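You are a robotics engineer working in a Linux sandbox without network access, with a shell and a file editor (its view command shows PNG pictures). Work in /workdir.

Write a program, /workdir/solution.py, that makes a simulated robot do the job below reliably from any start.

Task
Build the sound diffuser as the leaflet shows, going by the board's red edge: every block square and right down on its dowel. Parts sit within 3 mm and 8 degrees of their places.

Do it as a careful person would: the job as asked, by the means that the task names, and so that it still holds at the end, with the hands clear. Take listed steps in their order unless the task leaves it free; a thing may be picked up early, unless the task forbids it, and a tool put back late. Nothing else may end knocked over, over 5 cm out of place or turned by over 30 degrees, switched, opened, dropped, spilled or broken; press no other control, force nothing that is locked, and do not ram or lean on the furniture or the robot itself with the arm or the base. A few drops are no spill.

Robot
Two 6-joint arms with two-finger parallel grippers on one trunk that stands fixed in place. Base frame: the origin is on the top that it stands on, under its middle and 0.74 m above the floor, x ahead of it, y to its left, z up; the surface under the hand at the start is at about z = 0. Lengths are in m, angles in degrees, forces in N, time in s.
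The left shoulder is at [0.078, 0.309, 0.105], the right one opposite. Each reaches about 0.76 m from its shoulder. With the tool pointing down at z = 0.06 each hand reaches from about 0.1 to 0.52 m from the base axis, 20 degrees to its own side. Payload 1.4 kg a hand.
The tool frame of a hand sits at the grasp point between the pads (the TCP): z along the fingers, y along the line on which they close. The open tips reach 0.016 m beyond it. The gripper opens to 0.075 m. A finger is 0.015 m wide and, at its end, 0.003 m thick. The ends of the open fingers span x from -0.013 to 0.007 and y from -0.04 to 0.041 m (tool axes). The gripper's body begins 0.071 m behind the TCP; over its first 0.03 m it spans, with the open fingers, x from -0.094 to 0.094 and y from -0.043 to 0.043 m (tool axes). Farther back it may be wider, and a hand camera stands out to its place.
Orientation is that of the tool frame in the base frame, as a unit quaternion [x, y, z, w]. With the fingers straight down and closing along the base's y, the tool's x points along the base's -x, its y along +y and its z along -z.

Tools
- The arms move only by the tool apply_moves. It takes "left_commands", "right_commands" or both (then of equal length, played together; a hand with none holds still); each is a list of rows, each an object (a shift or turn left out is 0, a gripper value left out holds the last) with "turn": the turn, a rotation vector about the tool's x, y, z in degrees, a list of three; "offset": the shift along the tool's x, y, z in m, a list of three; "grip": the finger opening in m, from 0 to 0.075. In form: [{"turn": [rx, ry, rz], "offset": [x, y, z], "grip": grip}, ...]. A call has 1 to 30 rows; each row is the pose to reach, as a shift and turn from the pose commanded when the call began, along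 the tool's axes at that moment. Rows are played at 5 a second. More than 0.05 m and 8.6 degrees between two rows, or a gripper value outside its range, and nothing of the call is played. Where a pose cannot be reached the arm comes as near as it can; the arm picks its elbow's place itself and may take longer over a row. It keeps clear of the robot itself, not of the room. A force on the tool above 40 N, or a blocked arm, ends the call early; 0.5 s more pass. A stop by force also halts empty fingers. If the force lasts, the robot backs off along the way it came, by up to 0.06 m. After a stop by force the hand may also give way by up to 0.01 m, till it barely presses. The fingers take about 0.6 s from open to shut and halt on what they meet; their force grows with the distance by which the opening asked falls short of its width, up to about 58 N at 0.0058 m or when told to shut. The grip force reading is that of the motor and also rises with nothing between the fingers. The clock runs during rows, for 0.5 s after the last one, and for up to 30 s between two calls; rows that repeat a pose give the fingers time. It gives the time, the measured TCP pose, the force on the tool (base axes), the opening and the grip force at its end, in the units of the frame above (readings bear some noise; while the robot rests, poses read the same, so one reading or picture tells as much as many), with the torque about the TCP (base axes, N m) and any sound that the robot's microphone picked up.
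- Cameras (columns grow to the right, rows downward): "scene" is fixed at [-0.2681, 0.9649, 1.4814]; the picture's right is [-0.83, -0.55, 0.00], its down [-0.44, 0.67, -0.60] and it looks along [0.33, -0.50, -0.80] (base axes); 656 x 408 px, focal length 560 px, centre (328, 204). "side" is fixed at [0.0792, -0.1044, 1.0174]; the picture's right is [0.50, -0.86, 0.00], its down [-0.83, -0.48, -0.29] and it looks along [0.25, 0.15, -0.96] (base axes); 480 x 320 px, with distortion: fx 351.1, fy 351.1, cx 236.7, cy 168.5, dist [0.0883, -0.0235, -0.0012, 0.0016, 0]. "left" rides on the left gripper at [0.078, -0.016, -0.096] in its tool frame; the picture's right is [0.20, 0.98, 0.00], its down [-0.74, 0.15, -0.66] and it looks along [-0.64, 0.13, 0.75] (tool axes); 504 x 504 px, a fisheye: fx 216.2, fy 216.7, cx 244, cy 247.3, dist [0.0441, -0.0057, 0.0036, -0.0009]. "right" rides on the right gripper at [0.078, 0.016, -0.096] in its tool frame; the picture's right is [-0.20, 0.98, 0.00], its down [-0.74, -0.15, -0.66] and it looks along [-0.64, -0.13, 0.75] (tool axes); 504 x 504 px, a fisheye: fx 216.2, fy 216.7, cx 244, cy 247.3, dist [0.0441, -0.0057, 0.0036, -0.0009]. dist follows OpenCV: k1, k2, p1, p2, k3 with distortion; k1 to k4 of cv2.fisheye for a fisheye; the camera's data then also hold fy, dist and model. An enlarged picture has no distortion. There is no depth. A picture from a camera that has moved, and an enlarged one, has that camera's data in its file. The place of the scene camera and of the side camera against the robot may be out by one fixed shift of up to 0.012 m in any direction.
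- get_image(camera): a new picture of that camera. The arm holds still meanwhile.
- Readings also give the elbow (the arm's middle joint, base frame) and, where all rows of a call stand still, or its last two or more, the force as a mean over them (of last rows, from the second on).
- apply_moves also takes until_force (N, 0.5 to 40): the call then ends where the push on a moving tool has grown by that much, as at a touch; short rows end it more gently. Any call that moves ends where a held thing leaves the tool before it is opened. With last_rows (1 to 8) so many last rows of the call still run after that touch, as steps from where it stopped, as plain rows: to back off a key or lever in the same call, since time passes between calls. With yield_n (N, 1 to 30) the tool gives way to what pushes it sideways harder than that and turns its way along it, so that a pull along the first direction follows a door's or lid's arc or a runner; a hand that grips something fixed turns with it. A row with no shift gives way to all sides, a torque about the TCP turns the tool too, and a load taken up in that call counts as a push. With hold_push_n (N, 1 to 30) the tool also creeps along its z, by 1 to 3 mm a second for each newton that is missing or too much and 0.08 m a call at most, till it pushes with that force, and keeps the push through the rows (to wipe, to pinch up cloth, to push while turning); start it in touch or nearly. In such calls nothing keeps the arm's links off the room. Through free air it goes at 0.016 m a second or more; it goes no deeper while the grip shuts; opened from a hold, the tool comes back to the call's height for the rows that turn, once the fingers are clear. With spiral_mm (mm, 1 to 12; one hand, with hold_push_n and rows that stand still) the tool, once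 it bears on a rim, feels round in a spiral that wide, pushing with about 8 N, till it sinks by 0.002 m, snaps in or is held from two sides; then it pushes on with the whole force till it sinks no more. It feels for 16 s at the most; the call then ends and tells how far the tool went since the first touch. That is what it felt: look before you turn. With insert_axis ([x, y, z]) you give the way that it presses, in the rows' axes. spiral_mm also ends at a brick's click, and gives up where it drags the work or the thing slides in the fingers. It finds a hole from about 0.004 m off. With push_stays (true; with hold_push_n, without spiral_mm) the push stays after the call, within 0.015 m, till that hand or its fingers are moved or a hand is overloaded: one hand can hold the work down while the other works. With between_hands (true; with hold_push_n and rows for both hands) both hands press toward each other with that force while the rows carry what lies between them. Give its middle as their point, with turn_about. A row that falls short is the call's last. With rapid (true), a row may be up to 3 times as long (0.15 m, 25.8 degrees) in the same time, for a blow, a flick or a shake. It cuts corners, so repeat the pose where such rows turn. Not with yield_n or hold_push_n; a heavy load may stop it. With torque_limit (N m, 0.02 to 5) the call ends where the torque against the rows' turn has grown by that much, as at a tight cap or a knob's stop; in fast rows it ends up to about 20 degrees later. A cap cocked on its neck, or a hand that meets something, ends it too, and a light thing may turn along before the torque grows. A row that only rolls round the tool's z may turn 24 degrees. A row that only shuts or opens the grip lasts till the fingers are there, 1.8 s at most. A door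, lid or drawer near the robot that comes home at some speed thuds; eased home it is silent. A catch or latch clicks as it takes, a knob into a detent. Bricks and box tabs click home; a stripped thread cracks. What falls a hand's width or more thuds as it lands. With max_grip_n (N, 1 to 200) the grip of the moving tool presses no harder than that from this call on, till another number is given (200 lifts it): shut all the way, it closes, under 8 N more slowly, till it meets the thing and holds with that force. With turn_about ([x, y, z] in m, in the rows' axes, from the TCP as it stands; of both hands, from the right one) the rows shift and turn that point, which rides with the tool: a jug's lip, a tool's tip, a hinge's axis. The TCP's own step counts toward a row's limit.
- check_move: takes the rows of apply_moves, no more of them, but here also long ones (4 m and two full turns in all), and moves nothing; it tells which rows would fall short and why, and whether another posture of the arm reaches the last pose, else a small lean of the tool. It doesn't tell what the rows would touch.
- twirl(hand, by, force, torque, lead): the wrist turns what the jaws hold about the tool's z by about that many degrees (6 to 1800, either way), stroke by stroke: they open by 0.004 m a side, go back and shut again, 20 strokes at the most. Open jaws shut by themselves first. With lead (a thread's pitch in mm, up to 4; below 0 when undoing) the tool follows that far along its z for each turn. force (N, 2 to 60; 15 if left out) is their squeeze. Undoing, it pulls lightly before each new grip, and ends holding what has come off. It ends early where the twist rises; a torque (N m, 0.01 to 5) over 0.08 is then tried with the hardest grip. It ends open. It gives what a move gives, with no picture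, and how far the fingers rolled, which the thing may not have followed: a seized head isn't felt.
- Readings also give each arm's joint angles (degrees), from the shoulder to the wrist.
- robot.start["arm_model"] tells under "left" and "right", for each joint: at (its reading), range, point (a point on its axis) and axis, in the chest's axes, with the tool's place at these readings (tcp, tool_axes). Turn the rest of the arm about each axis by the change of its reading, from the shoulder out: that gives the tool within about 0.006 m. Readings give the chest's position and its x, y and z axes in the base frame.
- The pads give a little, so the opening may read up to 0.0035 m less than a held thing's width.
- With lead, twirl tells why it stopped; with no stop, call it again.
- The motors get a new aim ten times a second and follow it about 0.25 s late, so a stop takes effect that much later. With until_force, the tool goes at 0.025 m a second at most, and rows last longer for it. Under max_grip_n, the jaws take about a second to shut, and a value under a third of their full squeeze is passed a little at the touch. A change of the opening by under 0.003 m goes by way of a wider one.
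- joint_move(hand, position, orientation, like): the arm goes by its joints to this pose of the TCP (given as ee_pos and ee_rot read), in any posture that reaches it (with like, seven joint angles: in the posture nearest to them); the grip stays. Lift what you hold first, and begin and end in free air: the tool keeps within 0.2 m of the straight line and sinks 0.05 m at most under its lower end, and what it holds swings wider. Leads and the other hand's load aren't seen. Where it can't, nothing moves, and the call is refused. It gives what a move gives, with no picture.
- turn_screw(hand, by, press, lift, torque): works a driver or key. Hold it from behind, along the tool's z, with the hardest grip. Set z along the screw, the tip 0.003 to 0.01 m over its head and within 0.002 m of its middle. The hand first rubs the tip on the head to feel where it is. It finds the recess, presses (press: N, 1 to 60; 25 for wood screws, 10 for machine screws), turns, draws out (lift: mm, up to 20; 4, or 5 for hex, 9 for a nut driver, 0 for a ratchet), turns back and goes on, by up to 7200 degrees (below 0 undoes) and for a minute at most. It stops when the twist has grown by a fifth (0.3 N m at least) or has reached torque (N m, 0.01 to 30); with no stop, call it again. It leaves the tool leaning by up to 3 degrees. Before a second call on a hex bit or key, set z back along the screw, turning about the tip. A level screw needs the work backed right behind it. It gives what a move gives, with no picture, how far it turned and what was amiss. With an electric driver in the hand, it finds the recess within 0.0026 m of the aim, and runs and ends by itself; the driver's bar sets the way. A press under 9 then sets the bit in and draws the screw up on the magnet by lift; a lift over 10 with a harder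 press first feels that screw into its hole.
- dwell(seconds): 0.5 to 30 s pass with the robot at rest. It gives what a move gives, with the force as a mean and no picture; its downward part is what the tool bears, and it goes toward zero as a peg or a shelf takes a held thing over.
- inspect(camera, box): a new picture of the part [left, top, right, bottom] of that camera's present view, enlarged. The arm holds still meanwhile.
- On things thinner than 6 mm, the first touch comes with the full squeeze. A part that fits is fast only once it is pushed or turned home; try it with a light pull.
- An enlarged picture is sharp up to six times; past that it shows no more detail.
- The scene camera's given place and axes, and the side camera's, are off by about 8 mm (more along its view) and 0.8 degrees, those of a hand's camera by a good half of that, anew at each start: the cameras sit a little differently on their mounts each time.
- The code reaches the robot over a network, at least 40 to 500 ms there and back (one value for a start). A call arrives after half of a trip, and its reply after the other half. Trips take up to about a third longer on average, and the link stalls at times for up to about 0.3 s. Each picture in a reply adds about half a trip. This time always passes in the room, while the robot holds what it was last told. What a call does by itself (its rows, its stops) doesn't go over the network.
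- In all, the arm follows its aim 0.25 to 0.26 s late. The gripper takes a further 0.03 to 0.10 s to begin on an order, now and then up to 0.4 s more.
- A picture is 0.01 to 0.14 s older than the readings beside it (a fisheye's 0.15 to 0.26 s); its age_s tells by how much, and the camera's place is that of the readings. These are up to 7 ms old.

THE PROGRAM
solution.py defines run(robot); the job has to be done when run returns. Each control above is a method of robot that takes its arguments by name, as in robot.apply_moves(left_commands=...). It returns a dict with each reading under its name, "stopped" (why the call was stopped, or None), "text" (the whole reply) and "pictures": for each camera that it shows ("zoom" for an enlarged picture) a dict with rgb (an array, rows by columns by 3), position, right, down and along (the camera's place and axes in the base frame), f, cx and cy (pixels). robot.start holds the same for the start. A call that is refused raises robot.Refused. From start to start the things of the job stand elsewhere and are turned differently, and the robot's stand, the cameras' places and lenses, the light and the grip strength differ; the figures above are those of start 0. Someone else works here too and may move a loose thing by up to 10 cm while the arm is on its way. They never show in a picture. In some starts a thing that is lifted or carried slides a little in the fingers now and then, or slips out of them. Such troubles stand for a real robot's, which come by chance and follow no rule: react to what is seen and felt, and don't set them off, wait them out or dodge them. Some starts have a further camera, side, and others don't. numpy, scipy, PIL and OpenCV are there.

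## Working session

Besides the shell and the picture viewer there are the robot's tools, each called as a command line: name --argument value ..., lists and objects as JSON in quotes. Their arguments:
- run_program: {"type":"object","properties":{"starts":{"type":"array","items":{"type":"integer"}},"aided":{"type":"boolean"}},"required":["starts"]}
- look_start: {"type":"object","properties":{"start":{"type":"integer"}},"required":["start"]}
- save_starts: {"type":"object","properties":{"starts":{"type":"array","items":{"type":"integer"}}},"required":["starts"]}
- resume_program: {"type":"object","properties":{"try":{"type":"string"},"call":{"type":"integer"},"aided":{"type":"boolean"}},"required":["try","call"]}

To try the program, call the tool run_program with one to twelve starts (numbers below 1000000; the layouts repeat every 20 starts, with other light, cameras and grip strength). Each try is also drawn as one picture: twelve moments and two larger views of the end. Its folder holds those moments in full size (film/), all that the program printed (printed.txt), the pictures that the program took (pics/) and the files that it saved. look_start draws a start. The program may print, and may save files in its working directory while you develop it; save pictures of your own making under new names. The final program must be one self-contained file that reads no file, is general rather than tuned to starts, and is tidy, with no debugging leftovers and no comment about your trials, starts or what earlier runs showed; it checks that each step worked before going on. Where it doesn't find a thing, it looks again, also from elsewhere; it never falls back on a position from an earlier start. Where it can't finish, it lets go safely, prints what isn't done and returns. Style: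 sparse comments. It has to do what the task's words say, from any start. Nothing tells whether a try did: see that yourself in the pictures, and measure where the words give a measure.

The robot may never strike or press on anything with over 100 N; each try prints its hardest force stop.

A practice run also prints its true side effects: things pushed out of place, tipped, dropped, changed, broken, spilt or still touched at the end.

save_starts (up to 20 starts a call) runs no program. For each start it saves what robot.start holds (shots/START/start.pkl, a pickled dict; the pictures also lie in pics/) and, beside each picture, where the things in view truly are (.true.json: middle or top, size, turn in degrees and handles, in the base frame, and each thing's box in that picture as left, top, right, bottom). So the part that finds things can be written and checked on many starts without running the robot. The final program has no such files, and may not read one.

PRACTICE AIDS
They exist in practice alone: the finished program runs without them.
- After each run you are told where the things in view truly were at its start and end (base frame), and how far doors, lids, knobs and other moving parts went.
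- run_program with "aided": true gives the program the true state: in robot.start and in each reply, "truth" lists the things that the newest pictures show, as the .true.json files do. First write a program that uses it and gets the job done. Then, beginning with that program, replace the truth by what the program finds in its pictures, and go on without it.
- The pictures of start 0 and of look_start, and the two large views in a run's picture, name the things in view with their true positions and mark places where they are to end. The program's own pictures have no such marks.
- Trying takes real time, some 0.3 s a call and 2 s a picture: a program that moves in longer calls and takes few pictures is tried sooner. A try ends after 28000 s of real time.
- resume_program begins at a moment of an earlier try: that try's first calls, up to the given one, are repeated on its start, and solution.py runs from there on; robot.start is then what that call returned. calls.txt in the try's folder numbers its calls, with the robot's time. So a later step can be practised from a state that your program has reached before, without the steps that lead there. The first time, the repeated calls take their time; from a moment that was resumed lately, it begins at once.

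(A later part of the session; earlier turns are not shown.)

```bash
cd /workdir && cat src/5_job.py
```

```text
# ---------------------------------------------------------------- choosing moves

GRIP_DEPTH = 0.010
OPEN = 0.056
HOVER = 0.011
TILTS = np.array([-24, -19, -11, -2, 6, 14, 20, 25, 30, 38]) * DEG
# Tilts of the hand at which a block is taken, and by how much it is then tipped over.
TIPS = np.array([(-42, 90), (-38, 90), (48, -90), (52, -90)]) * DEG
QUARTERS = np.arange(4) * np.pi / 2
SPOTS = grid((0.15, -0.34), (0.46, 0.65), 0.02, 0.002).reshape(-1, 3)

# The block sits in the tool's frame at hold; goal is its pose at the end, on cell or, with none, on the table.
Move = namedtuple("Move", "merit arm block side tilt hold goal cell")


def touching(cell, other):
    return np.abs(np.subtract(cell, other)).max() == 1


def hold_for(block, side, tilt):
    """A block's pose in the frame of a hand that grips it near its upper face, or None if not across its sides."""
    S = block.resting_frame()
    R = S @ tool_pose((0, 0, 0), side, tilt)[:3, :3]
    if abs(R[2, 1]) > 0.5:
        return None
    point = S[:, 2] * (block.half - GRIP_DEPTH)
    if not S[2, 2]:
        point[2] = min(block.half[2] - GRIP_DEPTH, 0.015)
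    return pose(p=PAD) @ inv(pose(R, point))


def set_down(kind, R, spot):
    """A block, turned about as R says, as it would rest on a spot."""
    block = Block(kind, pose(R))
    S = block.resting_frame()
    block.T = pose(rot_z(yaw_of(R @ S)) @ S.T, spot + [0, 0, np.abs(S[:, 2]) @ block.half])
    return block


def best_move(moves, least):
    return max((move for move in moves if move and move.merit > least), key=lambda move: move.merit, default=None)


class Planner(Scene):
    def seat(self, cell, yaw):
        """The pose of a block on this cell, square to the board and nearest to the yaw."""
        middle = apply(self.board, CELLS[cell] + [0, 0, HEIGHTS[self.plan[cell]] / 2])
        return pose(rot_z(yaw + wrap(yaw_of(self.board) - yaw, np.pi / 2)), middle)

    def rim(self, cell):
        """How high above the board the things round a cell reach."""
        return max([DOWEL] + [HEIGHTS[block.kind] for other, block in self.placed().items() if touching(cell, other)])

    @staticmethod
    def merit(arm, T, rise, things):
        """How good a tool pose and the straight way up from it are: up to 1, and below 0 if they won't do."""
        ends = []
        for dz in (0, rise):
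            ends.append(arm.joints_for(raised(T, dz)))
            if joint_margin(ends[-1]) < 3 * DEG:
                return -1.0
        gap = arm.clearances(np.linspace(*ends, 4), OPEN, things).min()
        askew = abs(wrap(heading_of(T) - arm.bearing(T[:3, 3]))) / np.pi
        ease = 1 - 0.3 * askew - 0.25 * np.tanh(2 * abs(tilt_of(T) - 20 * DEG))
        return min(min(map(joint_margin, ends)) / (14 * DEG), gap / 0.004, 1) * ease

    def grasps(self, block, tilts, things):
        """The grasps on a block that will do, as moves with no goal."""
        found = []
        for tilt, side in itertools.product(tilts, QUARTERS):
            hold = hold_for(block, side, tilt)
            for arm in self.arms if hold is not None else ():
                merit = self.merit(arm, block.T @ inv(hold), 0.05, things)
                if merit > 0:
                    merit *= 0.6 ** block.failures.count((arm, side))
                    found.append(Move(merit, arm, block, side, tilt, hold, None, None))
        return found

    def seatings(self, kind, things):
        """For each arm and tilt, the best way to set a block of this kind on a cell: (merit, tool pose, cell)."""
        strays = [thing for thing in things if thing in self.loose()]
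        ways, later = {}, {}
        cells = [cell for cell in self.open_cells() if self.plan[cell] == kind]
        for cell in cells:
            block = Block(kind, self.seat(cell, 0))
            if all(stray.gap([Box(block.T, (*block.half[:2], 0.3))]) > 0.001
                   or norm(stray.middle - block.middle) < 0.005 for stray in strays):
                tools = [(tilt, block.T @ inv(hold_for(block, side, tilt))) for tilt in TILTS for side in QUARTERS]
                rated = [(self.merit(arm, T, self.rim(cell) + HOVER, things), arm, tilt, T)
                         for arm in self.arms for tilt, T in tools]
                ways[cell] = [way for way in rated if way[0] > 0]
                crowd = things + [Block(kind, self.seat(other, 0)) for other in cells if touching(cell, other)]
                later[cell] = max([self.merit(arm, T, HEIGHTS[kind] + HOVER, crowd) + 0.01 * merit
                                   for merit, arm, _, T in sorted(ways[cell], key=lambda way: -way[0])[:6]], default=1)
        best = {}
        for cell in ways:
            # A cell waits for a neighbour that would be hard to reach over it.
            waits = any(touching(cell, other) and later[other] < min(later[cell], 0.4) for other in ways)
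            for merit, arm, tilt, T in ways[cell]:
                merit *= (0.15 if waits else 1) * 0.6 ** self.failures.count((arm, tilt, cell))
                if merit > best.get((arm, tilt), (0,))[0]:
                    best[arm, tilt] = (merit, T, cell)
        return best

    def to_cell(self, block, seatings, things):
        moves = []
        for move in self.grasps(block, TILTS, things) if block.upright() else ():
            if (move.arm, move.tilt) in seatings:
                merit, T, cell = seatings[move.arm, move.tilt]
                moves.append(move._replace(merit=0.9 * min(merit, move.merit) + 0.1 * merit * move.merit,
                                           goal=T @ move.hold, cell=cell))
        return best_move(moves, 0)

    def free_spots(self, things, near, count):
        """Bare places on the table or a tray, roomy and near the given point."""
        room = np.min([thing.distance(SPOTS + [0, 0, 0.005]) + 0.012 * (thing is self.clutter) for thing in things], 0)
        worth = np.where(room > 0.046, np.minimum(room, 0.08) - 0.15 * norm((SPOTS - near)[:, :2]), -np.inf)
        spots = []
        while len(spots) < count and np.isfinite(worth.max()):
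            spots.append(SPOTS[worth.argmax()])
            worth[norm(SPOTS - spots[-1]) < 0.05] = -np.inf
        return spots

    def to_spots(self, move, tip, spots, things):
        """Ways to put a gripped block down, tipped over by that angle, best first."""
        pick = move.block.T @ inv(move.hold)
        R = pick[:3, :3] @ rot_y(-tip) @ move.hold[:3, :3]
        moves = []
        for spot, turn in itertools.product(spots, np.arange(-100, 101, 25) * DEG):
            there = set_down(move.block.kind, rot_z(move.arm.bearing(spot) + turn - heading_of(pick)) @ R, spot)
            merit = self.merit(move.arm, there.T @ inv(move.hold), 0.05, things)
            if merit > 0 and there.gap(things) > 0.001:
                moves.append(move._replace(merit=0.9 * min(merit, move.merit) + 0.1 * merit * move.merit, goal=there.T))
        return sorted(moves, key=lambda move: -move.merit)

    def to_upright(self, block, spots, things):
        """The best move that tips a block a quarter turn nearer to upright."""
        moves = []
        for tilt, tip in TIPS:
            for move in self.grasps(block, [tilt], things):
                axis = (block.T @ inv(move.hold))[2, :3] @ rot_y(-tip) @ move.hold[:3, 2]
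                if axis > block.T[2, 2] + 0.3:
                    moves += self.to_spots(move, tip, spots, things)[:1]
        return best_move(moves, 0)

    def to_better_place(self, block, spots, things, next_move):
        """The best move that puts a block down where the next move is a good one."""
        grasps = sorted(self.grasps(block, TILTS, things), key=lambda grasp: -grasp.merit)
        moves = []
        for grasp in grasps[:2]:
            for move in self.to_spots(grasp, 0, spots, things)[:14]:
                after = next_move(Block(block.kind, move.goal))
                moves.append(after and move._replace(merit=min(move.merit, after.merit - 0.1)))
                if best_move(moves, 0.65):
                    return moves[-1]
        return best_move(moves, 0)

    def choose(self):
        """The next move: fallen blocks are set upright first, then the shortest kind goes on."""
        kind = min(self.plan[cell] for cell in self.open_cells())
        astray = [block for block in self.loose() if not block.upright() or block.gap([self.board_box(0.3)]) < 0]
        due = sorted((block for block in self.loose() if block.kind == kind and block not in astray),
                     key=lambda block: (len(block.failures), block.middle[1]))
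        seatings = self.seatings(kind, self.obstacles())

        @functools.cache
        def direct(block):
            things = self.obstacles(block)
            if not block.upright():
                return self.to_upright(block, self.free_spots(things, block.middle, 6), things)
            if block.kind == kind:
                return self.to_cell(block, self.seatings(kind, things) if block in astray else seatings, things)
            return None

        @functools.cache
        def by_a_spot(block):
            things = self.obstacles(block)
            spots = self.free_spots(things, np.array([0.25, 0.0, 0]), 5)
            if not block.upright():
                return self.to_better_place(block, spots, things, lambda b: self.to_upright(b, [b.middle * [1, 1, 0]], things))
            if block.kind == kind and block not in astray:
                return self.to_better_place(block, spots, things, lambda b: self.to_cell(b, seatings, things))
            spots = self.free_spots(self.obstacles(), block.middle, 5)
            return self.to_better_place(block, spots, things, lambda b: best_move(self.grasps(b, [20 * DEG], things), 0))

        def in_the_way(least):
            """Blocks without which one that is due could be gripped."""
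            for block in due:
                things = self.obstacles(block)
                for other in () if best_move(self.grasps(block, TILTS, things), least) else self.loose():
                    rest = [thing for thing in things if thing is not other]
                    if other.kind != kind and block.gap([other]) < 0.1 and best_move(self.grasps(block, TILTS, rest), least):
                        yield other

        for least, blocks in ((0.5, astray), (0.2, astray), (0, astray), (0.5, due), (0.3, due), (0.4, in_the_way(0.5)),
                              (0.15, due), (0.1, in_the_way(0.15)), (0, due), (0, in_the_way(0))):
            for way, block in itertools.product((direct, by_a_spot), blocks):
                if best_move([way(block)], least):
                    return way(block)
        raise Trouble(f"no {NAMES[kind]} block can be {'reached' if due else 'found'}")


# ---------------------------------------------------------------- doing them

class Job(Planner):
    def __init__(self, robot):
        super().__init__(robot)
        self.failures = []
        self.lost_at = []

    def pick(self, move):
        arm, block = move.arm, move.block
        self.use(arm)
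        arm.travel(raised(block.T @ inv(move.hold), 0.042), self.obstacles(), OPEN)
        view = arm.look()
        if not self.sight_block(view, block):
            self.blocks.remove(block)
            self.lost_at.append(block.middle)
            raise Trouble("a block is not where it was")
        gone = self.forget_absent([view], 0.25)
        if gone:
            self.lost_at += [other.middle for other in gone]
            raise Trouble("a block beside it has been moved")
        if self.find_hole([view], block):
            raise Trouble("a block is the other way round")
        T = block.T @ inv(move.hold)
        arm.settle(raised(T, 0.026), PAD, 0.004)
        arm.move(T, step=0.007)
        if arm.T[2, 3] > T[2, 3] + 0.007:
            raise Trouble("the fingers met something")
        arm.settle(T, PAD, 0.0015, 2)
        hold = inv(arm.T) @ block.T
        arm.grip(0.0)
        print("    gripped", arm.opening, (to_twist(inv(T) @ arm.T) * MM_DEG).round(1))  # DBG
        if not arm.holds():
            raise Trouble("the grip missed")
        # The pads square the block and centre it; only its place and turn in their plane remain.
        arm.load, arm.hold = block, from_twist(to_twist(hold @ inv(move.hold)) * [1, 0, 1, 0, 1, 0]) @ move.hold
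        hemmed = [other.top() - block.bottom() for other in self.resting() if block.gap([other]) < 0.008]
        if arm.rise(max([0.014] + hemmed) + 0.006) or not arm.holds():
            raise Trouble("the block did not come up")

    def sight(self, arm):
        if not arm.holds():
            raise Trouble("the block slipped out")
        view = arm.look()
        if not self.sight_board(view):
            raise Trouble("the board is not where it was")
        if not self.sight_load(view):
            raise Trouble("the block is not seen in the fingers")

    def place(self, move):
        arm, block, cell = move.arm, move.block, move.cell
        foot, rim, yaw = np.array([0, 0, -block.half[2]]), self.rim(cell), yaw_of(move.goal)

        def above(height, shift=(0, 0)):
            return pose(p=rot_z(heading_of(arm.T)) @ [*shift, height]) @ self.seat(cell, yaw) @ inv(arm.hold)

        def offset():
            return apply(arm.T @ arm.hold, foot) - apply(self.board, CELLS[cell])

        def show(label):  # DBG
            print("    %-8s" % label, (offset() * 1e3).round(1), (to_twist(inv(self.seat(cell, yaw)) @ arm.T @ arm.hold)[3:] / DEG).round(1), arm.force)  # DBG

        def lower(force):
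            """Between the neighbours, down to the dowel's top."""
            arm.settle(above(rim + 0.004), apply(arm.hold, foot), 0.0015)
            show("rim")  # DBG
            arm.feel(above(DOWEL + 0.005), 0.005, force)
            show("between")  # DBG
            self.sight(arm)
            return offset()[2] < DOWEL + 0.009

        def thread(shift, force):
            arm.settle(above(DOWEL + 0.004, shift), apply(arm.hold, foot), 0.001)
            show("dowel")  # DBG
            if arm.feel(above(-0.004, shift), 0.0035, force) and offset()[2] < 0.007 and arm.holds():
                show("touch")  # DBG
                arm.line(above(-0.004, shift), step=0.003, free=False)
            show("home")  # DBG
            if not arm.holds():
                raise Trouble("the block slipped out")
            return offset()[2] < 0.003

        for attempt in range(5):
            if norm(offset()[:2]) > 0.008 or not attempt:
                arm.travel(above(rim + HOVER), self.obstacles())
            else:
                arm.move(above(rim + HOVER), step=0.01)
            self.sight(arm)
            show("hover")  # DBG
            if self.merit(arm, above(0), rim + 0.005, self.obstacles()) < -0.3:
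                raise Trouble("the block cannot be set on as it is held")
            force = 8 + 3 * attempt
            if norm(offset()[:2]) > 0.008 or (rim > DOWEL and not lower(force)):
                continue
            if any(thread(shift, force) for shift in PROBES[:1 + 2 * attempt]):
                break
        else:
            self.failures += [(arm, move.tilt, cell)] * 2
            raise Trouble("the block would not go on its dowel")
        arm.grip(0.05)
        arm.load, block.cell, block.T = None, cell, self.seat(cell, yaw)
        block.on_board = inv(self.board) @ block.T
        arm.rise(0.035)
        view = arm.look()
        if not self.sight_board(view, block) or not self.check_seat(view, block):
            raise Trouble("a block does not sit right")

    def check_seat(self, view, block):
        """Whether a block sits square and right down; if not, it counts as loose again."""
        fit = fit_block([view], block.kind, block.T, spread((0.7, 0.7, 3), (0.3, 0.3, 5)), self.resting(block), (8, 4, 2))
        seat = self.seat(block.cell, yaw_of(fit.T))
        off = to_twist(inv(seat) @ fit.T)
        print("    placed %.2f/%d" % (fit.support, fit.count), (off * MM_DEG).round(1))  # DBG
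        if fit.support < 0.6:
            self.blocks.remove(block)
            self.lost_at.append(block.middle)
            return False
        if norm(off[:3]) > 0.0035 or abs(off[5]) > 4.5 * DEG:
            block.cell, block.T = None, fit.T
            return False
        block.T = seat @ from_twist(off * [0.5, 0.5, 0, 0, 0, 1])
        block.on_board = inv(self.board) @ block.T
        return True

    def put_down(self, move):
        arm, block = move.arm, move.block
        arm.travel(raised(move.goal, 0.022) @ inv(arm.hold), self.obstacles())
        if not arm.holds():
            raise Trouble("the block slipped out")
        self.sight_load(arm.look())
        arm.move(raised(move.goal, 0.01) @ inv(arm.hold), raised(move.goal, -0.004) @ inv(arm.hold), step=0.004, free=False)
        print("    down", ((arm.T @ arm.hold - move.goal)[:3, 3] * 1e3).round(1), arm.force)  # DBG
        block.T = pose(move.goal[:3, :3], (arm.T @ arm.hold)[:3, 3] + [0, 0, 0.001])
        arm.grip(OPEN)
        arm.load, block.failures = None, []
        arm.rise(0.035)

    def perform(self, move):
        T = move.block.T @ inv(move.hold)  # DBG
        print(move.arm.hand, NAMES[move.block.kind], move.block.middle.round(3), round(heading_of(T) / DEG), round(tilt_of(T) / DEG), move.cell or move.goal[:3, 3].round(3), round(heading_of(move.goal @ inv(move.hold)) / DEG), round(tilt_of(move.goal @ inv(move.hold)) / DEG), "merit %.2f friction %.1f call" % (move.merit, move.arm.friction), move.arm.robot.n)  # DBG
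        try:
            self.pick(move)
        except Trouble:
            move.block.failures.append((move.arm, move.side))
            raise
        if move.cell:
            self.place(move)
        else:
            self.put_down(move)

    def let_go(self):
        """Takes the working hand up and, if it holds a block, puts that down on a free place."""
        arm = self.active
        if arm.load and not arm.holds():
            self.blocks.remove(arm.load)
            self.lost_at.append(arm.T[:3, 3])
            arm.load = None
        if not arm.load and arm.opening < 0.045:
            arm.grip(0.05)
        arm.rise(max(0.03, 0.16 - arm.T[2, 3]))
        if arm.load:
            arm.load.T, things = arm.T @ arm.hold, self.obstacles()
            held = Move(1.0, arm, arm.load, None, None, arm.hold, None, None)
            move = best_move(self.to_spots(held, 0, self.free_spots(things, arm.T[:3, 3], 10), things), 0)
            if not move:
                raise Trouble("there is no place to put the block down")
            self.put_down(move)

    def inspect_board(self, turns=(-25, 25)):
        """Looks the board over and checks each block on it in the view that shows it best."""
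        views = [view for view in self.look_round(self.board[:3, 3], turns) if self.sight_board(view)]
        if not views:
            raise Trouble("the board was not found again")
        for block in list(self.placed().values()):
            others = self.resting(block)
            counts = [len(unhidden(view, box_marks(view, block.T, block.half, block.kind), others, 0.002)) for view in views]
            if max(counts) >= 25:
                self.check_seat(views[np.argmax(counts)], block)

    def recover(self):
        self.let_go()
        points = [p * [1, 1, 0] for p in self.lost_at[::-1]] or [self.active.T[:3, 3] * [1, 1, 0]]
        if not self.missing():
            points += [block.middle for block in self.forget_absent(self.look_round(points[0]))]
        if self.board_box(1).distance(points[0]) < 0.05:
            for view in self.look_round(self.board[:3, 3], (0,)):
                self.sight_board(view)
        around = [points[0] + 0.14 * rot_z(a)[:, 0] for a in QUARTERS]
        self.search(points + around + [np.array([0.3, y, 0]) for y in np.arange(0.6, -0.4, -0.18)])
        if self.board_box(1).distance(points[0]) < 0.05:
            self.inspect_board()
        self.lost_at = []

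    def build(self):
        self.survey()
        troubles, in_a_row = 0, 0
        while True:
            try:
                if in_a_row or self.lost_at:
                    self.recover()
                if not self.open_cells():
                    self.inspect_board()
                    if not self.open_cells():
                        return
                    continue
                self.perform(self.choose())
                in_a_row = 0
                if len(self.placed()) >= LIMIT: return  # DBG
            except Trouble as trouble:
                print("  TROUBLE", trouble, "call", self.active.robot.n)  # DBG
                troubles, in_a_row = troubles + 1, in_a_row + 1
                if troubles > 40 or in_a_row > 6:
                    raise

    def finish(self):
        for _ in range(3):
            try:
                if self.active and self.clutter and self.open_cells():
                    self.let_go()
                if self.active:
                    self.park(self.active)
                return
            except Trouble as trouble:
                print(f"The hand is not clear yet: {trouble}.")


PROBES = np.array([(0, 0), (-1.8, 0), (1.8, 0), (0, 1.8), (0, -1.8), (-3.2, 0), (3.2, 0)]) * 1e-3


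def run(robot):
    job = Job(robot)
    try:
        job.build()
    except Trouble as trouble:
        print(f"Not done: {trouble}. Dowels without their block (column, row from the red edge): {job.open_cells()}")
    job.finish()
```

```bash
cd /workdir && cat src/2_vision.py
```

```text
# ---------------------------------------------------------------- pictures

def ramp(x, zero, one):
    return np.clip((x - zero) / (one - zero), 0, 1)


def sample(image, uv):
    flat = np.nan_to_num(uv).reshape(-1, 2).astype(np.float32)
    count = len(flat)
    padded = np.zeros((count // 1024 + 1, 1024, 2), np.float32)
    padded.reshape(-1, 2)[:count] = flat
    out = cv2.remap(image, padded, None, cv2.INTER_LINEAR, borderMode=cv2.BORDER_CONSTANT)
    return out.reshape(-1, *image.shape[2:])[:count].reshape(*uv.shape[:-1], *image.shape[2:])


class View:
    """A picture with its lens, its pose T, and the mask of pixels that show the room."""

    def __init__(self, picture, balance=(1, 1, 1)):
        self.rgb = picture["rgb"].astype(np.float32)
        self.size = np.array(self.rgb.shape[1::-1])
        self.focal = np.array([picture["f"], picture.get("fy", picture["f"])])
        self.centre = np.array([picture["cx"], picture["cy"]]) - 0.5
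        self.lens = picture.get("model")
        self.dist = [float(k) for k in picture.get("dist", ())]
        u, _, vt = np.linalg.svd(np.c_[picture["right"], picture["down"], picture["along"]])
        self.T = self.read_T = pose(u @ vt, picture["position"])
        self.free = np.zeros(self.rgb.shape[:2], np.float32)
        self.free[2:-2, 2:-2] = 1
        if self.lens == "fisheye":
            rows, cols = np.indices(self.free.shape)
            self.free[np.hypot(cols - self.centre[0], rows - self.centre[1]) > 0.49 * self.size[0]] = 0
        self.set_balance(balance)
        self._ridges = None

    def set_balance(self, balance):
        """Makes a map, 0 to 1, for each paint: black, orange, green, bare wood and red."""
        self.smooth = cv2.GaussianBlur(self.rgb, (0, 0), 1.0) * np.float32(balance) + 4
        r, g, b = np.moveaxis(np.log(self.smooth), 2, 0)
        warm, yellow = r - g, g - b
        level = self.smooth.max(2) / np.percentile(self.smooth.max(2)[self.free > 0], 75)
        self.paint = [
            ramp(level, 0.85, 0.5) * ramp(np.abs(warm - 0.04), 0.3, 0.17) * ramp(np.abs(yellow - 0.05), 0.4, 0.25),
            ramp(warm, 0.36, 0.48) * ramp(yellow - 0.3 * warm, 0.0, 0.15),
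            ramp(-warm, 0.08, 0.2) * ramp(yellow - warm, 0.3, 0.5) * ramp(yellow, 0.03, 0.15),
            ramp(warm, 0.0, 0.08) * ramp(warm, 0.5, 0.38) * ramp(yellow - 0.6 * warm, 0.11, 0.2),
            ramp(warm, 0.45, 0.65) * ramp(yellow - 0.3 * warm, 0.15, 0.0)]

    @property
    def eye(self):
        return self.T[:3, 3]

    def to_pixels(self, X):
        x, y, z, k = X[..., 0], X[..., 1], X[..., 2], self.dist
        if self.lens == "fisheye":
            r = np.sqrt(x * x + y * y) + 1e-9
            t = np.minimum(np.arctan2(r, z), 1.55)
            s = t * t
            gain = t * (1 + s * (k[0] + s * (k[1] + s * (k[2] + s * k[3])))) / r
        else:
            gain = 1 / np.maximum(z, 1e-4)
            if k:
                s = np.minimum((x * x + y * y) * gain * gain, 2)
                gain = gain * (1 + s * (k[0] + s * k[1]))
        return np.stack([x * gain * float(self.focal[0]) + float(self.centre[0]),
                         y * gain * float(self.focal[1]) + float(self.centre[1])], -1)

    def project(self, points):
        return self.to_pixels(apply(inv(self.T), points))

    def rays(self, uv):
        """Directions in the room of a fisheye's pixels."""
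        d = (np.asarray(uv) - self.centre) / self.focal
        angles = np.linspace(0, 1.55, 60)
        radii = (self.to_pixels(np.c_[np.sin(angles), 0 * angles, np.cos(angles)]) - self.centre)[:, 0] / self.focal[0]
        angle = np.interp(norm(d), radii, angles)[..., None]
        return np.concatenate([np.sin(angle) * unit(d), np.cos(angle)], -1) @ self.T[:3, :3].T

    def depth(self, obstacles):
        """How far each pixel sees before it meets the hand or an obstacle."""
        depth = self.free * 10
        for box in obstacles:
            inside = cv2.fillConvexPoly(np.zeros(depth.shape, np.uint8), self.outline(box.lattice()), 1)
            rows, cols = np.nonzero(cv2.dilate(inside, np.ones((7, 7))))
            reach = box.entry(self.eye, self.rays(np.c_[cols, rows]), 0.001)
            depth[rows, cols] = np.minimum(depth[rows, cols], reach)
        return depth

    def shows(self, points, obstacles=(), grow=0.001):
        seen = sample(self.free, self.project(points)) > 0.9
        for box in obstacles:
            seen &= box.entry(self.eye, points - self.eye, grow) > 1
        return seen

    def outline(self, points):
        """Picture outline of the convex body with these corners."""
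        steps = np.linspace(0, 1, 7)[:, None, None, None]
        dense = (points[:, None] * steps + points[None] * (1 - steps)).reshape(-1, 3)
        return cv2.convexHull(np.clip(self.project(dense), -5000, 5000).round().astype(np.int32))

    def slope(self):
        image = np.sqrt(self.smooth + 12)
        return np.sqrt(sum((cv2.Sobel(image, cv2.CV_32F, 1 - d, d, scale=1 / 8) ** 2).sum(2) for d in (0, 1)))

    def ridges(self):
        """Edge strength, 0 to 1, for eight directions of an edge."""
        if self._ridges is None:
            image = np.sqrt(self.smooth + 12)
            gx, gy = (cv2.Sobel(image, cv2.CV_32F, 1 - d, d, scale=1 / 8) for d in (0, 1))
            xx, xy, yy = (cv2.GaussianBlur(m.sum(2), (0, 0), 0.7) for m in (gx * gx, gx * gy, gy * gy))
            around = cv2.dilate(np.sqrt(xx + yy), np.ones((5, 5)))
            maps = []
            for a in np.arange(8) * np.pi / 8:
                c, s = float(np.cos(a)), float(np.sin(a))
                across = np.sqrt(np.abs(xx * s * s - 2 * xy * s * c + yy * c * c))
                along = np.sqrt(np.abs(xx * c * c + 2 * xy * s * c + yy * s * s))
                maps.append(np.clip(1.25 * (across - along) / (around + 0.07), 0, 1))
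            self._ridges = np.array(maps)
        return self._ridges

    def edges_near(self, uv, normal, paint, reach):
        """The three likeliest edges across each point, with the given paint behind them: offsets and weights."""
        steps = np.arange(-reach - 3, reach + 3.1, 0.5)
        line = uv[:, None] + normal[:, None] * steps[:, None]
        tangent = (normal[:, ::-1] * [1, -1])[:, None]
        profile = sum(sample(self.rgb, line + t * tangent) for t in (-1.8, -0.6, 0.6, 1.8)) / 4
        jump = norm(profile[:, 4:] + profile[:, 3:-1] - profile[:, 1:-3] - profile[:, :-4])[:, 3:-3] / 2
        before, here, after = jump[:, :-2], jump[:, 1:-1], jump[:, 2:]
        offset = steps[6:-6] + 0.5 * np.clip((before - after) / (2 * (before - 2 * here + after) - 1e-6), -1, 1)
        behind = np.ones(here.shape)
        for p in set(paint) - {-1}:
            behind[paint == p] = sample(self.paint[p], line[paint == p, 1:-11])
        strength = (here / (3 + 0.06 * profile.mean(2)[:, 6:-6])) ** 2
        weight = strength / (1 + strength) * np.sqrt(here / (here.max(1, keepdims=True) + 1e-6))
        weight *= (here >= before) * (here > after) * (0.1 + 0.9 * behind) * sample(self.free, line[:, 6:-6])
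        best = np.argsort(-weight, 1)[:, :3]
        return np.take_along_axis(offset, best, 1), np.take_along_axis(weight, best, 1)


# ---------------------------------------------------------------- fitting models to edges

def edge_marks(view, T, a, b, inward, paint):
    """Marks along an edge, one to a row: place, direction, way into the face (all in the room), paint."""
    a, b = apply(T, [a, b])
    count = int(np.clip(norm(b - a) / norm((a + b) / 2 - view.eye) * view.focal[0] / 4
                        * norm(np.cross(unit(b - a), unit(a - view.eye))), 2, 40))
    t = 0.05 + 0.9 * (np.arange(count)[:, None] + 0.5) / count
    return np.c_[a + t * (b - a), np.tile(np.r_[unit(b - a), T[:3, :3] @ inward, paint], (count, 1))]


def box_marks(view, T, half, paint, feet=True):
    eye = apply(inv(T), view.eye)
    axes, marks = np.eye(3), [np.zeros((0, 10))]
    for (i, j, k), si, sj in itertools.product(((0, 1, 2), (0, 2, 1), (1, 2, 0)), (-1, 1), (-1, 1)):
        if j == 2 and sj < 0 and not feet:
            continue
        middle = si * half[i] * axes[i] + sj * half[j] * axes[j]
        u, v = si * eye[i] - half[i], sj * eye[j] - half[j]
        pixels = view.focal[0] * np.hypot(u, v) / norm(eye - middle)
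        width_i = pixels * (np.arctan2(u, v) - np.arctan2(u, v + 2 * half[j])) if u > 0 else 0
        width_j = pixels * (np.arctan2(v, u) - np.arctan2(v, u + 2 * half[i])) if v > 0 else 0
        if max(width_i, width_j) < 3 or 0.4 < min(width_i, width_j) < 3:
            continue
        inward = -sj * axes[j] if width_i > width_j else -si * axes[i]
        share = 0.5 if min(u, v) > 0 else float(abs(u) > abs(v))
        middle -= CHAMFER * (share * si * axes[i] + (1 - share) * sj * axes[j])
        marks.append(edge_marks(view, T, middle - half[k] * axes[k], middle + half[k] * axes[k], inward, paint))
    return np.vstack(marks)


def board_marks(view, T, bare_cells):
    x, y, z = BOARD_HALF[0], BOARD_HALF[1], BOARD_TOP
    marks = [edge_marks(view, T, (-x, y, z), (x, y, z), (0, -1, 0), WOOD),
             edge_marks(view, T, (-x, -y, z), (x, -y, z), (0, 1, 0), RED),
             edge_marks(view, T, (-x, STRIP - y, z), (x, STRIP - y, z), (0, -1, 0), RED)]
    for s in (-1, 1):
        marks.append(edge_marks(view, T, (s * x, STRIP - y, z), (s * x, y, z), (-s, 0, 0), WOOD))
        marks.append(edge_marks(view, T, (s * x, -y, z), (s * x, STRIP - y, z), (-s, 0, 0), RED))
    up = T[:3, 2]
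    for cell in bare_cells:
        foot = apply(T, CELLS[cell])
        sight = foot - view.eye
        if abs(unit(sight) @ up) < 0.9 and DOWEL_RADIUS * view.focal[0] > 2.5 * norm(sight):
            side = unit(np.cross(sight, up))
            marks += [np.r_[foot + s * DOWEL_RADIUS * side + 0.005 * up, up, -s * side, -1][None] for s in (-1, 1)]
    return np.vstack(marks)


def unhidden(view, marks, obstacles, grow=0.001):
    return marks[view.shows(marks[:, :3], obstacles, grow)]


class Fit:
    """Moves a model, whose pose T has the covariance cov, till its marks lie on edges in the views."""

    def __init__(self, views, marks_of, T, cov, reaches=(8, 4, 2)):
        prior = np.linalg.inv(cov)
        self.T, self.cov, self.twist, self.support, self.count = T, cov, np.zeros(6), 0.0, 0
        for reach in reaches:
            parts = [self._measure(view, marks_of(view, self.T), reach) for view in views]
            parts = [part for part in parts if part]
            if not parts:
                self.support, self.count = 0.0, 0
                return
            J, offset, weight = (np.concatenate(column) for column in zip(*parts))
            step = np.zeros(6)
            for sigma in np.geomspace(reach * 0.6, max(0.45, reach * 0.15), 8):
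                share = weight * np.exp(-0.5 * ((offset - (J @ step)[:, None]) / sigma) ** 2)
                share /= share.sum(1, keepdims=True) + 0.15
                information = J.T @ (J * share.sum(1)[:, None]) + prior
                step = np.linalg.solve(information, J.T @ (share * offset).sum(1) - prior @ self.twist)
            self.T = self.T @ from_twist(step)
            self.twist = to_twist(inv(T) @ self.T)
            self.cov = np.linalg.inv(information)
            self.count = len(J)
            self.support = ramp((weight * (np.abs(offset - (J @ step)[:, None]) < 1)).max(1), 0.1, 0.4).mean()

    def _measure(self, view, marks, reach):
        if not len(marks):
            return None
        points = marks[:, :3]
        uv = view.project(points)
        slope = np.stack([view.project(points + 1e-5 * axis) - uv for axis in np.eye(3)], -1) / 1e-5
        normal = unit(np.einsum("nij,nj->ni", slope, marks[:, 3:6]))[:, ::-1] * [1, -1]
        pull = np.einsum("ni,nij->nj", normal, slope)
        outward = np.where((pull * marks[:, 6:9]).sum(1) > 0, -1, 1)[:, None]
        pull = pull * outward @ self.T[:3, :3]
        J = np.c_[pull, np.cross(apply(inv(self.T), points), pull)]
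        return (J, *view.edges_near(uv, normal * outward, marks[:, 9].astype(int), reach))


# ---------------------------------------------------------------- searching

def grid(low, high, step, z):
    x, y = np.meshgrid(np.arange(low[0], high[0], step), np.arange(low[1], high[1], step))
    return np.stack([x, y, np.full_like(x, z)], -1)


def find_bare_board(view):
    """Best match of a wooden rectangle with a red long edge: (score, pose)."""
    step = 0.004
    plane = grid((-0.1, -0.7), (0.8, 0.8), step, BOARD_TOP)
    uv = view.project(plane)
    wood, red = sample(view.paint[WOOD] * view.free, uv), sample(view.paint[RED] * view.free, uv)
    red = cv2.dilate(red, np.ones((3, 3)))
    local = grid((-0.2, -0.2), (0.201, 0.201), step, 0)
    best = (0.0, None)
    for yaw in np.arange(0, 360, 4) * DEG:
        x, y, _ = np.moveaxis(local @ rot_z(yaw), 2, 0)
        out = np.maximum(np.abs(x) - BOARD_HALF[0], np.abs(y) - BOARD_HALF[1])
        strip = (out < 0) & (y < STRIP - BOARD_HALF[1])
        top, rim = (out < 0) & ~strip, (out > 0) & (out < 0.025)
        score = (np.maximum(cv2.filter2D(wood, -1, top / top.sum() - 0.7 * rim / rim.sum()), 0)
                 * cv2.filter2D(red, -1, strip / strip.sum()))
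        if score.max() > best[0]:
            best = (float(score.max()), pose(rot_z(yaw), plane.reshape(-1, 3)[score.argmax()] * [1, 1, 0]))
    return best


def fit_bare_board(view, T, cov, reaches):
    return Fit([view], lambda v, P: unhidden(v, board_marks(v, P, CELLS), ()), T, cov, reaches)


def moved_poses(view, T, marks, count=6):
    """The shifts and turns on the table of a model at T that best fit the paint beside its marks."""
    marks = marks[marks[:, 9] >= 0]
    marks = marks[::len(marks) // 120 + 1]
    tried = poses([rot_z(a * DEG) @ T[:3, :3] for a in range(-33, 34, 3)],
                  T[:3, 3] + grid((-0.12, -0.12), (0.121, 0.121), 0.005, 0).reshape(-1, 3))
    seen = (inv(view.T) @ tried).astype(np.float32)
    score = np.zeros(len(tried))
    for paint, (step, weight) in itertools.product(set(marks[:, 9]), ((0.005, 1.0), (-0.005, -0.6))):
        own = marks[marks[:, 9] == paint]
        points = apply(inv(T), own[:, :3] + step * own[:, 6:9]).astype(np.float32)
        uv = view.to_pixels(points @ seen[:, :3, :3].transpose(0, 2, 1) + seen[:, None, :3, 3])
        score += weight * sample((view.paint[int(paint)] - 0.4) * view.free, uv).sum(1) / np.sqrt(len(own))
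    return tried[np.argsort(-score)[:count]]


def pose_evidence(view, depth, kind, tried):
    """For a block at each pose: sums of edge match, edge weight, paint match and paint weight."""
    half, axes = block_half(kind), np.eye(3)
    seen = (inv(view.T) @ tried).astype(np.float32)
    turns, middles = seen[:, :3, :3], seen[:, :3, 3]
    eye = -np.einsum("nij,ni->nj", turns, middles)
    ridges, total = view.ridges(), np.zeros((4, len(tried)))

    def pixels(chosen, points):
        X = np.tensordot(turns[chosen], np.float32(points), (2, 1)).transpose(0, 2, 1) + middles[chosen, None]
        uv = view.to_pixels(X)
        cols, rows = np.moveaxis(np.clip(uv + 0.5, 0, view.size - 1).astype(np.int32), 2, 0)
        return uv, rows, cols, norm(X) < depth[rows, cols]

    along = np.array([-0.75, -0.25, 0.25, 0.75])[:, None]
    for (i, j, k), si, sj in itertools.product(((0, 1, 2), (0, 2, 1), (1, 2, 0)), (-1, 1), (-1, 1)):
        chosen = (si * eye[:, i] > half[i]) | (sj * eye[:, j] > half[j])
        middle = si * half[i] * axes[i] + sj * half[j] * axes[j]
        uv, rows, cols, shown = pixels(chosen, middle + along * half[k] * axes[k])
        run = uv[:, -1] - uv[:, 0]
        way = np.round(np.arctan2(run[:, 1], run[:, 0]) * 8 / np.pi).astype(int) % 8
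        weight = shown * (np.minimum(norm(run) / 20, 1) * np.where(tried[chosen, 2, :3] @ middle < -0.01, 0.5, 1))[:, None]
        total[:2, chosen] += (ridges[way[:, None], rows, cols] * weight).sum(1), weight.sum(1)
    for (i, j, k), s in itertools.product(((0, 1, 2), (1, 2, 0), (2, 0, 1)), (-1, 1)):
        facing = (s * eye[:, i] - half[i]) / norm(eye)
        chosen = facing > 0.15
        spots = ((0, 0), (-0.7, -0.7), (-0.7, 0.7), (0.7, -0.7), (0.7, 0.7))
        _, rows, cols, shown = pixels(chosen, [half * (s * axes[i] + a * axes[j] + b * axes[k]) for a, b in spots])
        weight = shown * (facing[chosen] / norm(eye[chosen]))[:, None]
        total[2:, chosen] += (view.paint[kind][rows, cols] * weight).sum(1), weight.sum(1)
    return total


class Judge:
    """Scores poses of a block, 0 to 1, by the edges and the paint in some views."""

    def __init__(self, views, obstacles):
        self.obstacles = obstacles
        self.depths = {view: view.depth(obstacles) for view in views}
        self.views = views

    def scores(self, kind, tried):
        edge, edge_weight, paint, paint_weight = sum(pose_evidence(v, self.depths[v], kind, tried) for v in self.views)
        return edge / (edge_weight + 3) * np.sqrt(paint / (paint_weight + 1))

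    def best(self, kind, tried):
        scores = self.scores(kind, tried)
        return float(scores.max()), tried[scores.argmax()]

    def fit(self, kind, T, cov, reaches=(3, 2)):
        return fit_block(self.views, kind, T, cov, self.obstacles, reaches)

    def standing(self, kind, middle, radius):
        """The best upright block within the radius of a point: (score, fit)."""
        places = middle + grid((-radius, -radius), (radius + 1e-4, radius + 1e-4), 0.003, 0).reshape(-1, 3)
        _, T = self.best(kind, poses([rot_z(a * DEG) for a in range(0, 90, 9)], places))
        turns = [T[:3, :3] @ rot_z(a * DEG) for a in (-6, -3, 0, 3, 6)]
        score, T = self.best(kind, poses(turns, Box(T, (0.0024, 0.0024, 0.0036)).lattice((5, 5, 5))))
        return score, self.fit(kind, T, spread(2, (0.4, 0.4, 4)))

    def anyhow(self, kind, point, radius):
        """The best block, turned any way, within the radius of a point: (score, fit), if there is its paint."""
        step = 0.005
        space = np.array([grid(point - radius, point + radius, step, z) for z in np.arange(0.005, 0.2, step)])
        paint, weight = 0, 0.2
        for view in self.views:
            uv = view.project(space)
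            shown = norm(space - view.eye) < sample(self.depths[view], uv)
            paint, weight = paint + shown * sample(view.paint[kind], uv), weight + shown
        fill = uniform_filter(paint / weight * (weight > 2), 5) * (space[..., 2] > 0.012)
        if fill.max() < 0.35:
            return 0.0, None
        rng, count = np.random.default_rng(0), 40000
        chance = np.exp(14 * fill.ravel()) * (fill.ravel() > 0.6 * fill.max())
        tried = poses([np.eye(3)], space.reshape(-1, 3)[rng.choice(fill.size, count, p=chance / chance.sum())])
        angles = rng.uniform(0, 360, (count, 3))
        angles[::2, 1:] = rng.choice((0, 90, 90), (count // 2, 2))
        tried[:, :3, :3] = Rotation.from_euler("ZYZ", angles, degrees=True).as_matrix()
        scores = self.scores(kind, tried)
        for kept, size in zip(np.geomspace(400, 10, 10).astype(int), np.geomspace(1, 0.12, 10)):
            moves = poses([np.eye(3)], rng.normal(0, 0.003 * size, (30, 3)))
            moves[:, :3, :3] = Rotation.from_rotvec(rng.normal(0, 8 * DEG * size, (30, 3))).as_matrix()
            moves[0] = np.eye(4)
            family = tried[np.argsort(-scores)[:kept], None] @ moves
            scores = self.scores(kind, family.reshape(-1, 4, 4)).reshape(kept, -1)
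            scores *= family[..., 2, 3] - np.abs(family[..., 2, :3]) @ block_half(kind) > -0.006
            tried, scores = family[np.arange(kept), scores.argmax(1)], scores.max(1)
        return float(scores.max()), self.fit(kind, tried[scores.argmax()], spread(2, 3))


def fit_block(views, kind, T, cov, obstacles, reaches=(6, 3, 2)):
    def marks(view, P):
        return unhidden(view, box_marks(view, P, block_half(kind), kind), obstacles, 0.002)

    return Fit(views, marks, T, cov, reaches)


def hole_at_top(views, block, obstacles):
    """Above 0 where the block's ends, as far as they are seen, tell that the hole is at its +z end."""
    circle = np.array([rot_z(a)[:, 0] for a in np.arange(16) * np.pi / 8])
    vote = 0.0
    for view, end in itertools.product(views, (-1, 1)):
        middle = np.array([0, 0, end * block.half[2]])
        inner, outer = (apply(block.T, middle + np.vstack([circle * r for r in radii]))
                        for radii in ((0.0015, 0.003), (0.009, 0.012)))
        sight = view.eye - inner.mean(0)
        facing = end * unit(sight) @ block.T[:3, 2]
        if facing > 0.3 and view.shows(outer, obstacles).all():
            a, b = (np.log(np.median(sample(view.smooth, view.project(p)), 0)) for p in (inner, outer))
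            vote += end * np.clip(np.abs(a - b).max() - 0.12, -0.08, 0.2) * facing / norm(sight)
    return vote


def nearest_views(views, point, obstacles, count):
    probes = point + grid((-0.012, -0.012), (0.013, 0.013), 0.012, 0).reshape(-1, 3)
    worth = [view.shows(probes, obstacles).mean() * -unit(point - view.eye)[2] / norm(point - view.eye)
             for view in views]
    return [views[i] for i in np.argsort(worth)[::-1][:count] if worth[i] > 0.4]


def standing_candidates(views, kind, low, high):
    """Places where the paint in the views fits an upright block of this kind, best first."""
    step, fill, weight = 0.005, 0, 1e-3
    for view in views:
        for share, z in ((1.0, HEIGHTS[kind]), (0.5, HEIGHTS[kind] / 2), (0.5, 0.008)):
            plane = grid(low, high, step, z)
            uv = view.project(plane)
            w = share * sample(view.free, uv) * ramp(norm(plane - view.eye), 0.65, 0.3) ** 2
            fill, weight = fill + w * sample(view.paint[kind], uv), weight + w
    fill = cv2.blur(fill / (weight + 0.05), (7, 7))
    places = []
    while fill.max() > 0.4 and len(places) < 40:
        row, col = np.unravel_index(fill.argmax(), fill.shape)
        places.append(plane[row, col, :2])
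        cv2.circle(fill, (int(col), int(row)), 6, 0, -1)
    return places


def clutter(views, blocks, board, low, high):
    """Points on the table where the views show edges, as of a tray's rim, or that they do not show."""
    plane = grid(low, high, 0.003, 0.005)
    edges, weight = 0, 1e-6
    for view in views:
        slope, uv, distance = view.slope(), view.project(plane), norm(plane - view.eye)
        sharp = slope > max(0.22, 3 * np.median(slope[view.free > 0]))
        w = (distance < sample(view.depth(blocks + [board]), uv)) * ramp(distance, 0.6, 0.25) ** 2
        edges, weight = edges + w * sample(cv2.dilate(np.float32(sharp), np.ones((3, 3))), uv), weight + w
    points = plane[(edges > 0.5 * weight) | (weight < 0.02)]
    between = [Post((a.middle + b.middle) / 2, 0.018, 0.1) for a, b in itertools.combinations(blocks, 2)
               if norm((a.middle - b.middle)[:2]) < 0.115]
    return points[np.min([thing.distance(points) for thing in blocks + between + [board]], 0) > 0.012]


# ---------------------------------------------------------------- the leaflet

def sheet_boxes(view):
    """Picture boxes round the large patches of white paper, largest first."""
    level = view.smooth.min(2) * (view.smooth[..., 0] > 0.95 * view.smooth[..., 2]) * view.free
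    white = (level > 0.72 * np.percentile(level, 99)) & (level > 0.7 * view.smooth.max(2))
    white = cv2.morphologyEx(white.astype(np.uint8), cv2.MORPH_CLOSE, np.ones((5, 5)))
    stats = cv2.connectedComponentsWithStats(white)[2][1:]
    return [(x, y, x + w, y + h) for x, y, w, h, area in stats[np.argsort(-stats[:, 4])[:2]] if area > 1500]


def tiles(view, threshold):
    """Even-coloured parallelograms in a picture: their middles and their two sides."""
    even = cv2.morphologyEx((view.slope() < threshold).astype(np.uint8), cv2.MORPH_OPEN, np.ones((3, 3)))
    found = []
    for contour in cv2.findContours(even, cv2.RETR_LIST, cv2.CHAIN_APPROX_NONE)[0]:
        area = -cv2.contourArea(contour, True)
        hull = cv2.convexHull(contour)
        quad = cv2.approxPolyDP(hull, 0.06 * cv2.arcLength(hull, True), True)[:, 0].astype(float)
        if 40 < area < 8000 and len(quad) == 4 and area > 0.8 * cv2.contourArea(hull):
            m = cv2.moments(hull)
            sides = np.array([quad[1] - quad[0] + quad[2] - quad[3], quad[3] - quad[0] + quad[2] - quad[1]]) / 2
            sides *= np.sqrt(area / max(abs(np.linalg.det(sides)), 1))
            found.append((np.array([m["m10"], m["m01"]]) / m["m00"], sides + 6 * unit(sides)))
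    return found


def map_points(H, points):
    return cv2.perspectiveTransform(np.float64(points).reshape(1, -1, 2), H)[0]


def grow_lattice(middles, seed, sides):
    """Homography from (column, row) of a six by three lattice of tiles to the picture."""
    H = np.vstack([np.c_[sides.T, seed], [0, 0, 1]])
    for radius in (1, 2, 3, 5, 6):
        if H is None or abs(np.linalg.det(H)) < 1e-6:
            return None
        place = map_points(np.linalg.inv(H), middles)
        index = place.round()
        on = (np.abs(place - index).max(1) < (0.3 if radius < 3 else 0.17)) & (np.abs(index).max(1) <= radius)
        if on.sum() < 4 or np.ptp(index[on], axis=0).min() < 1:
            return None
        if on.sum() < 12:
            H = np.vstack([np.linalg.lstsq(np.c_[index[on], np.ones(on.sum())], middles[on], rcond=None)[0].T,
                           [0, 0, 1]])
        else:
            H = cv2.findHomography(index[on], middles[on])[0]
    index = index[on] - index[on].min(0)
    if len(index) < 15 or sorted(index.max(0)) != [2, 5]:
        return None
    return cv2.findHomography(index[:, ::1 if index[:, 0].max() == 5 else -1].copy(), middles[on])[0]


def read_plan(view):
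    """The leaflet's view from above: kinds by cell, rows counted from the red edge, and its homography."""
    patch = grid((-0.25, -0.25), (0.26, 0.26), 0.125, 0).reshape(-1, 3)[:, :2]
    margin = grid((0, -1.6), (5, -0.6), 0.05, 0).reshape(-1, 3)[:, :2]
    flip_rows, flip_columns = np.array([[1, 0, 0], [0, -1, 2], [0, 0, 1]]), np.array([[-1, 0, 5], [0, 1, 0], [0, 0, 1]])
    for threshold in (0.2, 0.3, 0.13, 0.4):
        found = tiles(view, threshold)
        middles = np.array([middle for middle, _ in found])
        for seed, sides in found:
            H = grow_lattice(middles, seed, sides)
            if H is None:
                continue
            red = [sample(view.paint[RED], map_points(G, margin)).mean() for G in (H, H @ flip_rows)]
            if max(red) < 0.05 or min(red) > 0.3 * max(red):
                continue
            H = H @ flip_rows if red[1] > red[0] else H
            o, x, y = map_points(H, [(0, 0), (1, 0), (0, 1)])
            H = H @ flip_columns if np.linalg.det([x - o, y - o]) > 0 else H
            colours = {cell: np.median(sample(view.smooth, map_points(H, patch + cell)), 0) for cell in CELLS}
            brightest = max(colour[0] for colour in colours.values())
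            plan = {}
            for cell, (r, g, b) in colours.items():
                plan[cell] = (LONG if g > 1.2 * r else MEDIUM if r > 1.42 * g
                              else TALL if r > 0.6 * brightest else SHORT)
            if len(set(plan.values())) == 4:
                return plan, H
    return None, None




def leaflet_box(view, H):
    """Where the leaflet stands, from the plan on it."""
    cells = np.array(list(CELLS), float)
    K = np.array([[view.focal[0], 0, view.centre[0]], [0, view.focal[1], view.centre[1]], [0, 0, 1]])
    _, turns, shifts, _ = cv2.solvePnPGeneric(np.c_[cells * PLAN_CELL, np.zeros(len(cells))], map_points(H, cells), K,
                                              None, flags=cv2.SOLVEPNP_IPPE)
    T = min((view.T @ from_twist(np.r_[shift.ravel(), turn.ravel()]) for turn, shift in zip(turns, shifts)),
            key=lambda P: norm(view.project(apply(P, np.c_[cells * PLAN_CELL, np.zeros(len(cells))]))
                               - map_points(H, cells)).mean() + abs(P[2, 0]))
    return Box(T @ pose(p=(-0.079, 0.105, -0.03)), (0.23, 0.17, 0.036))
```

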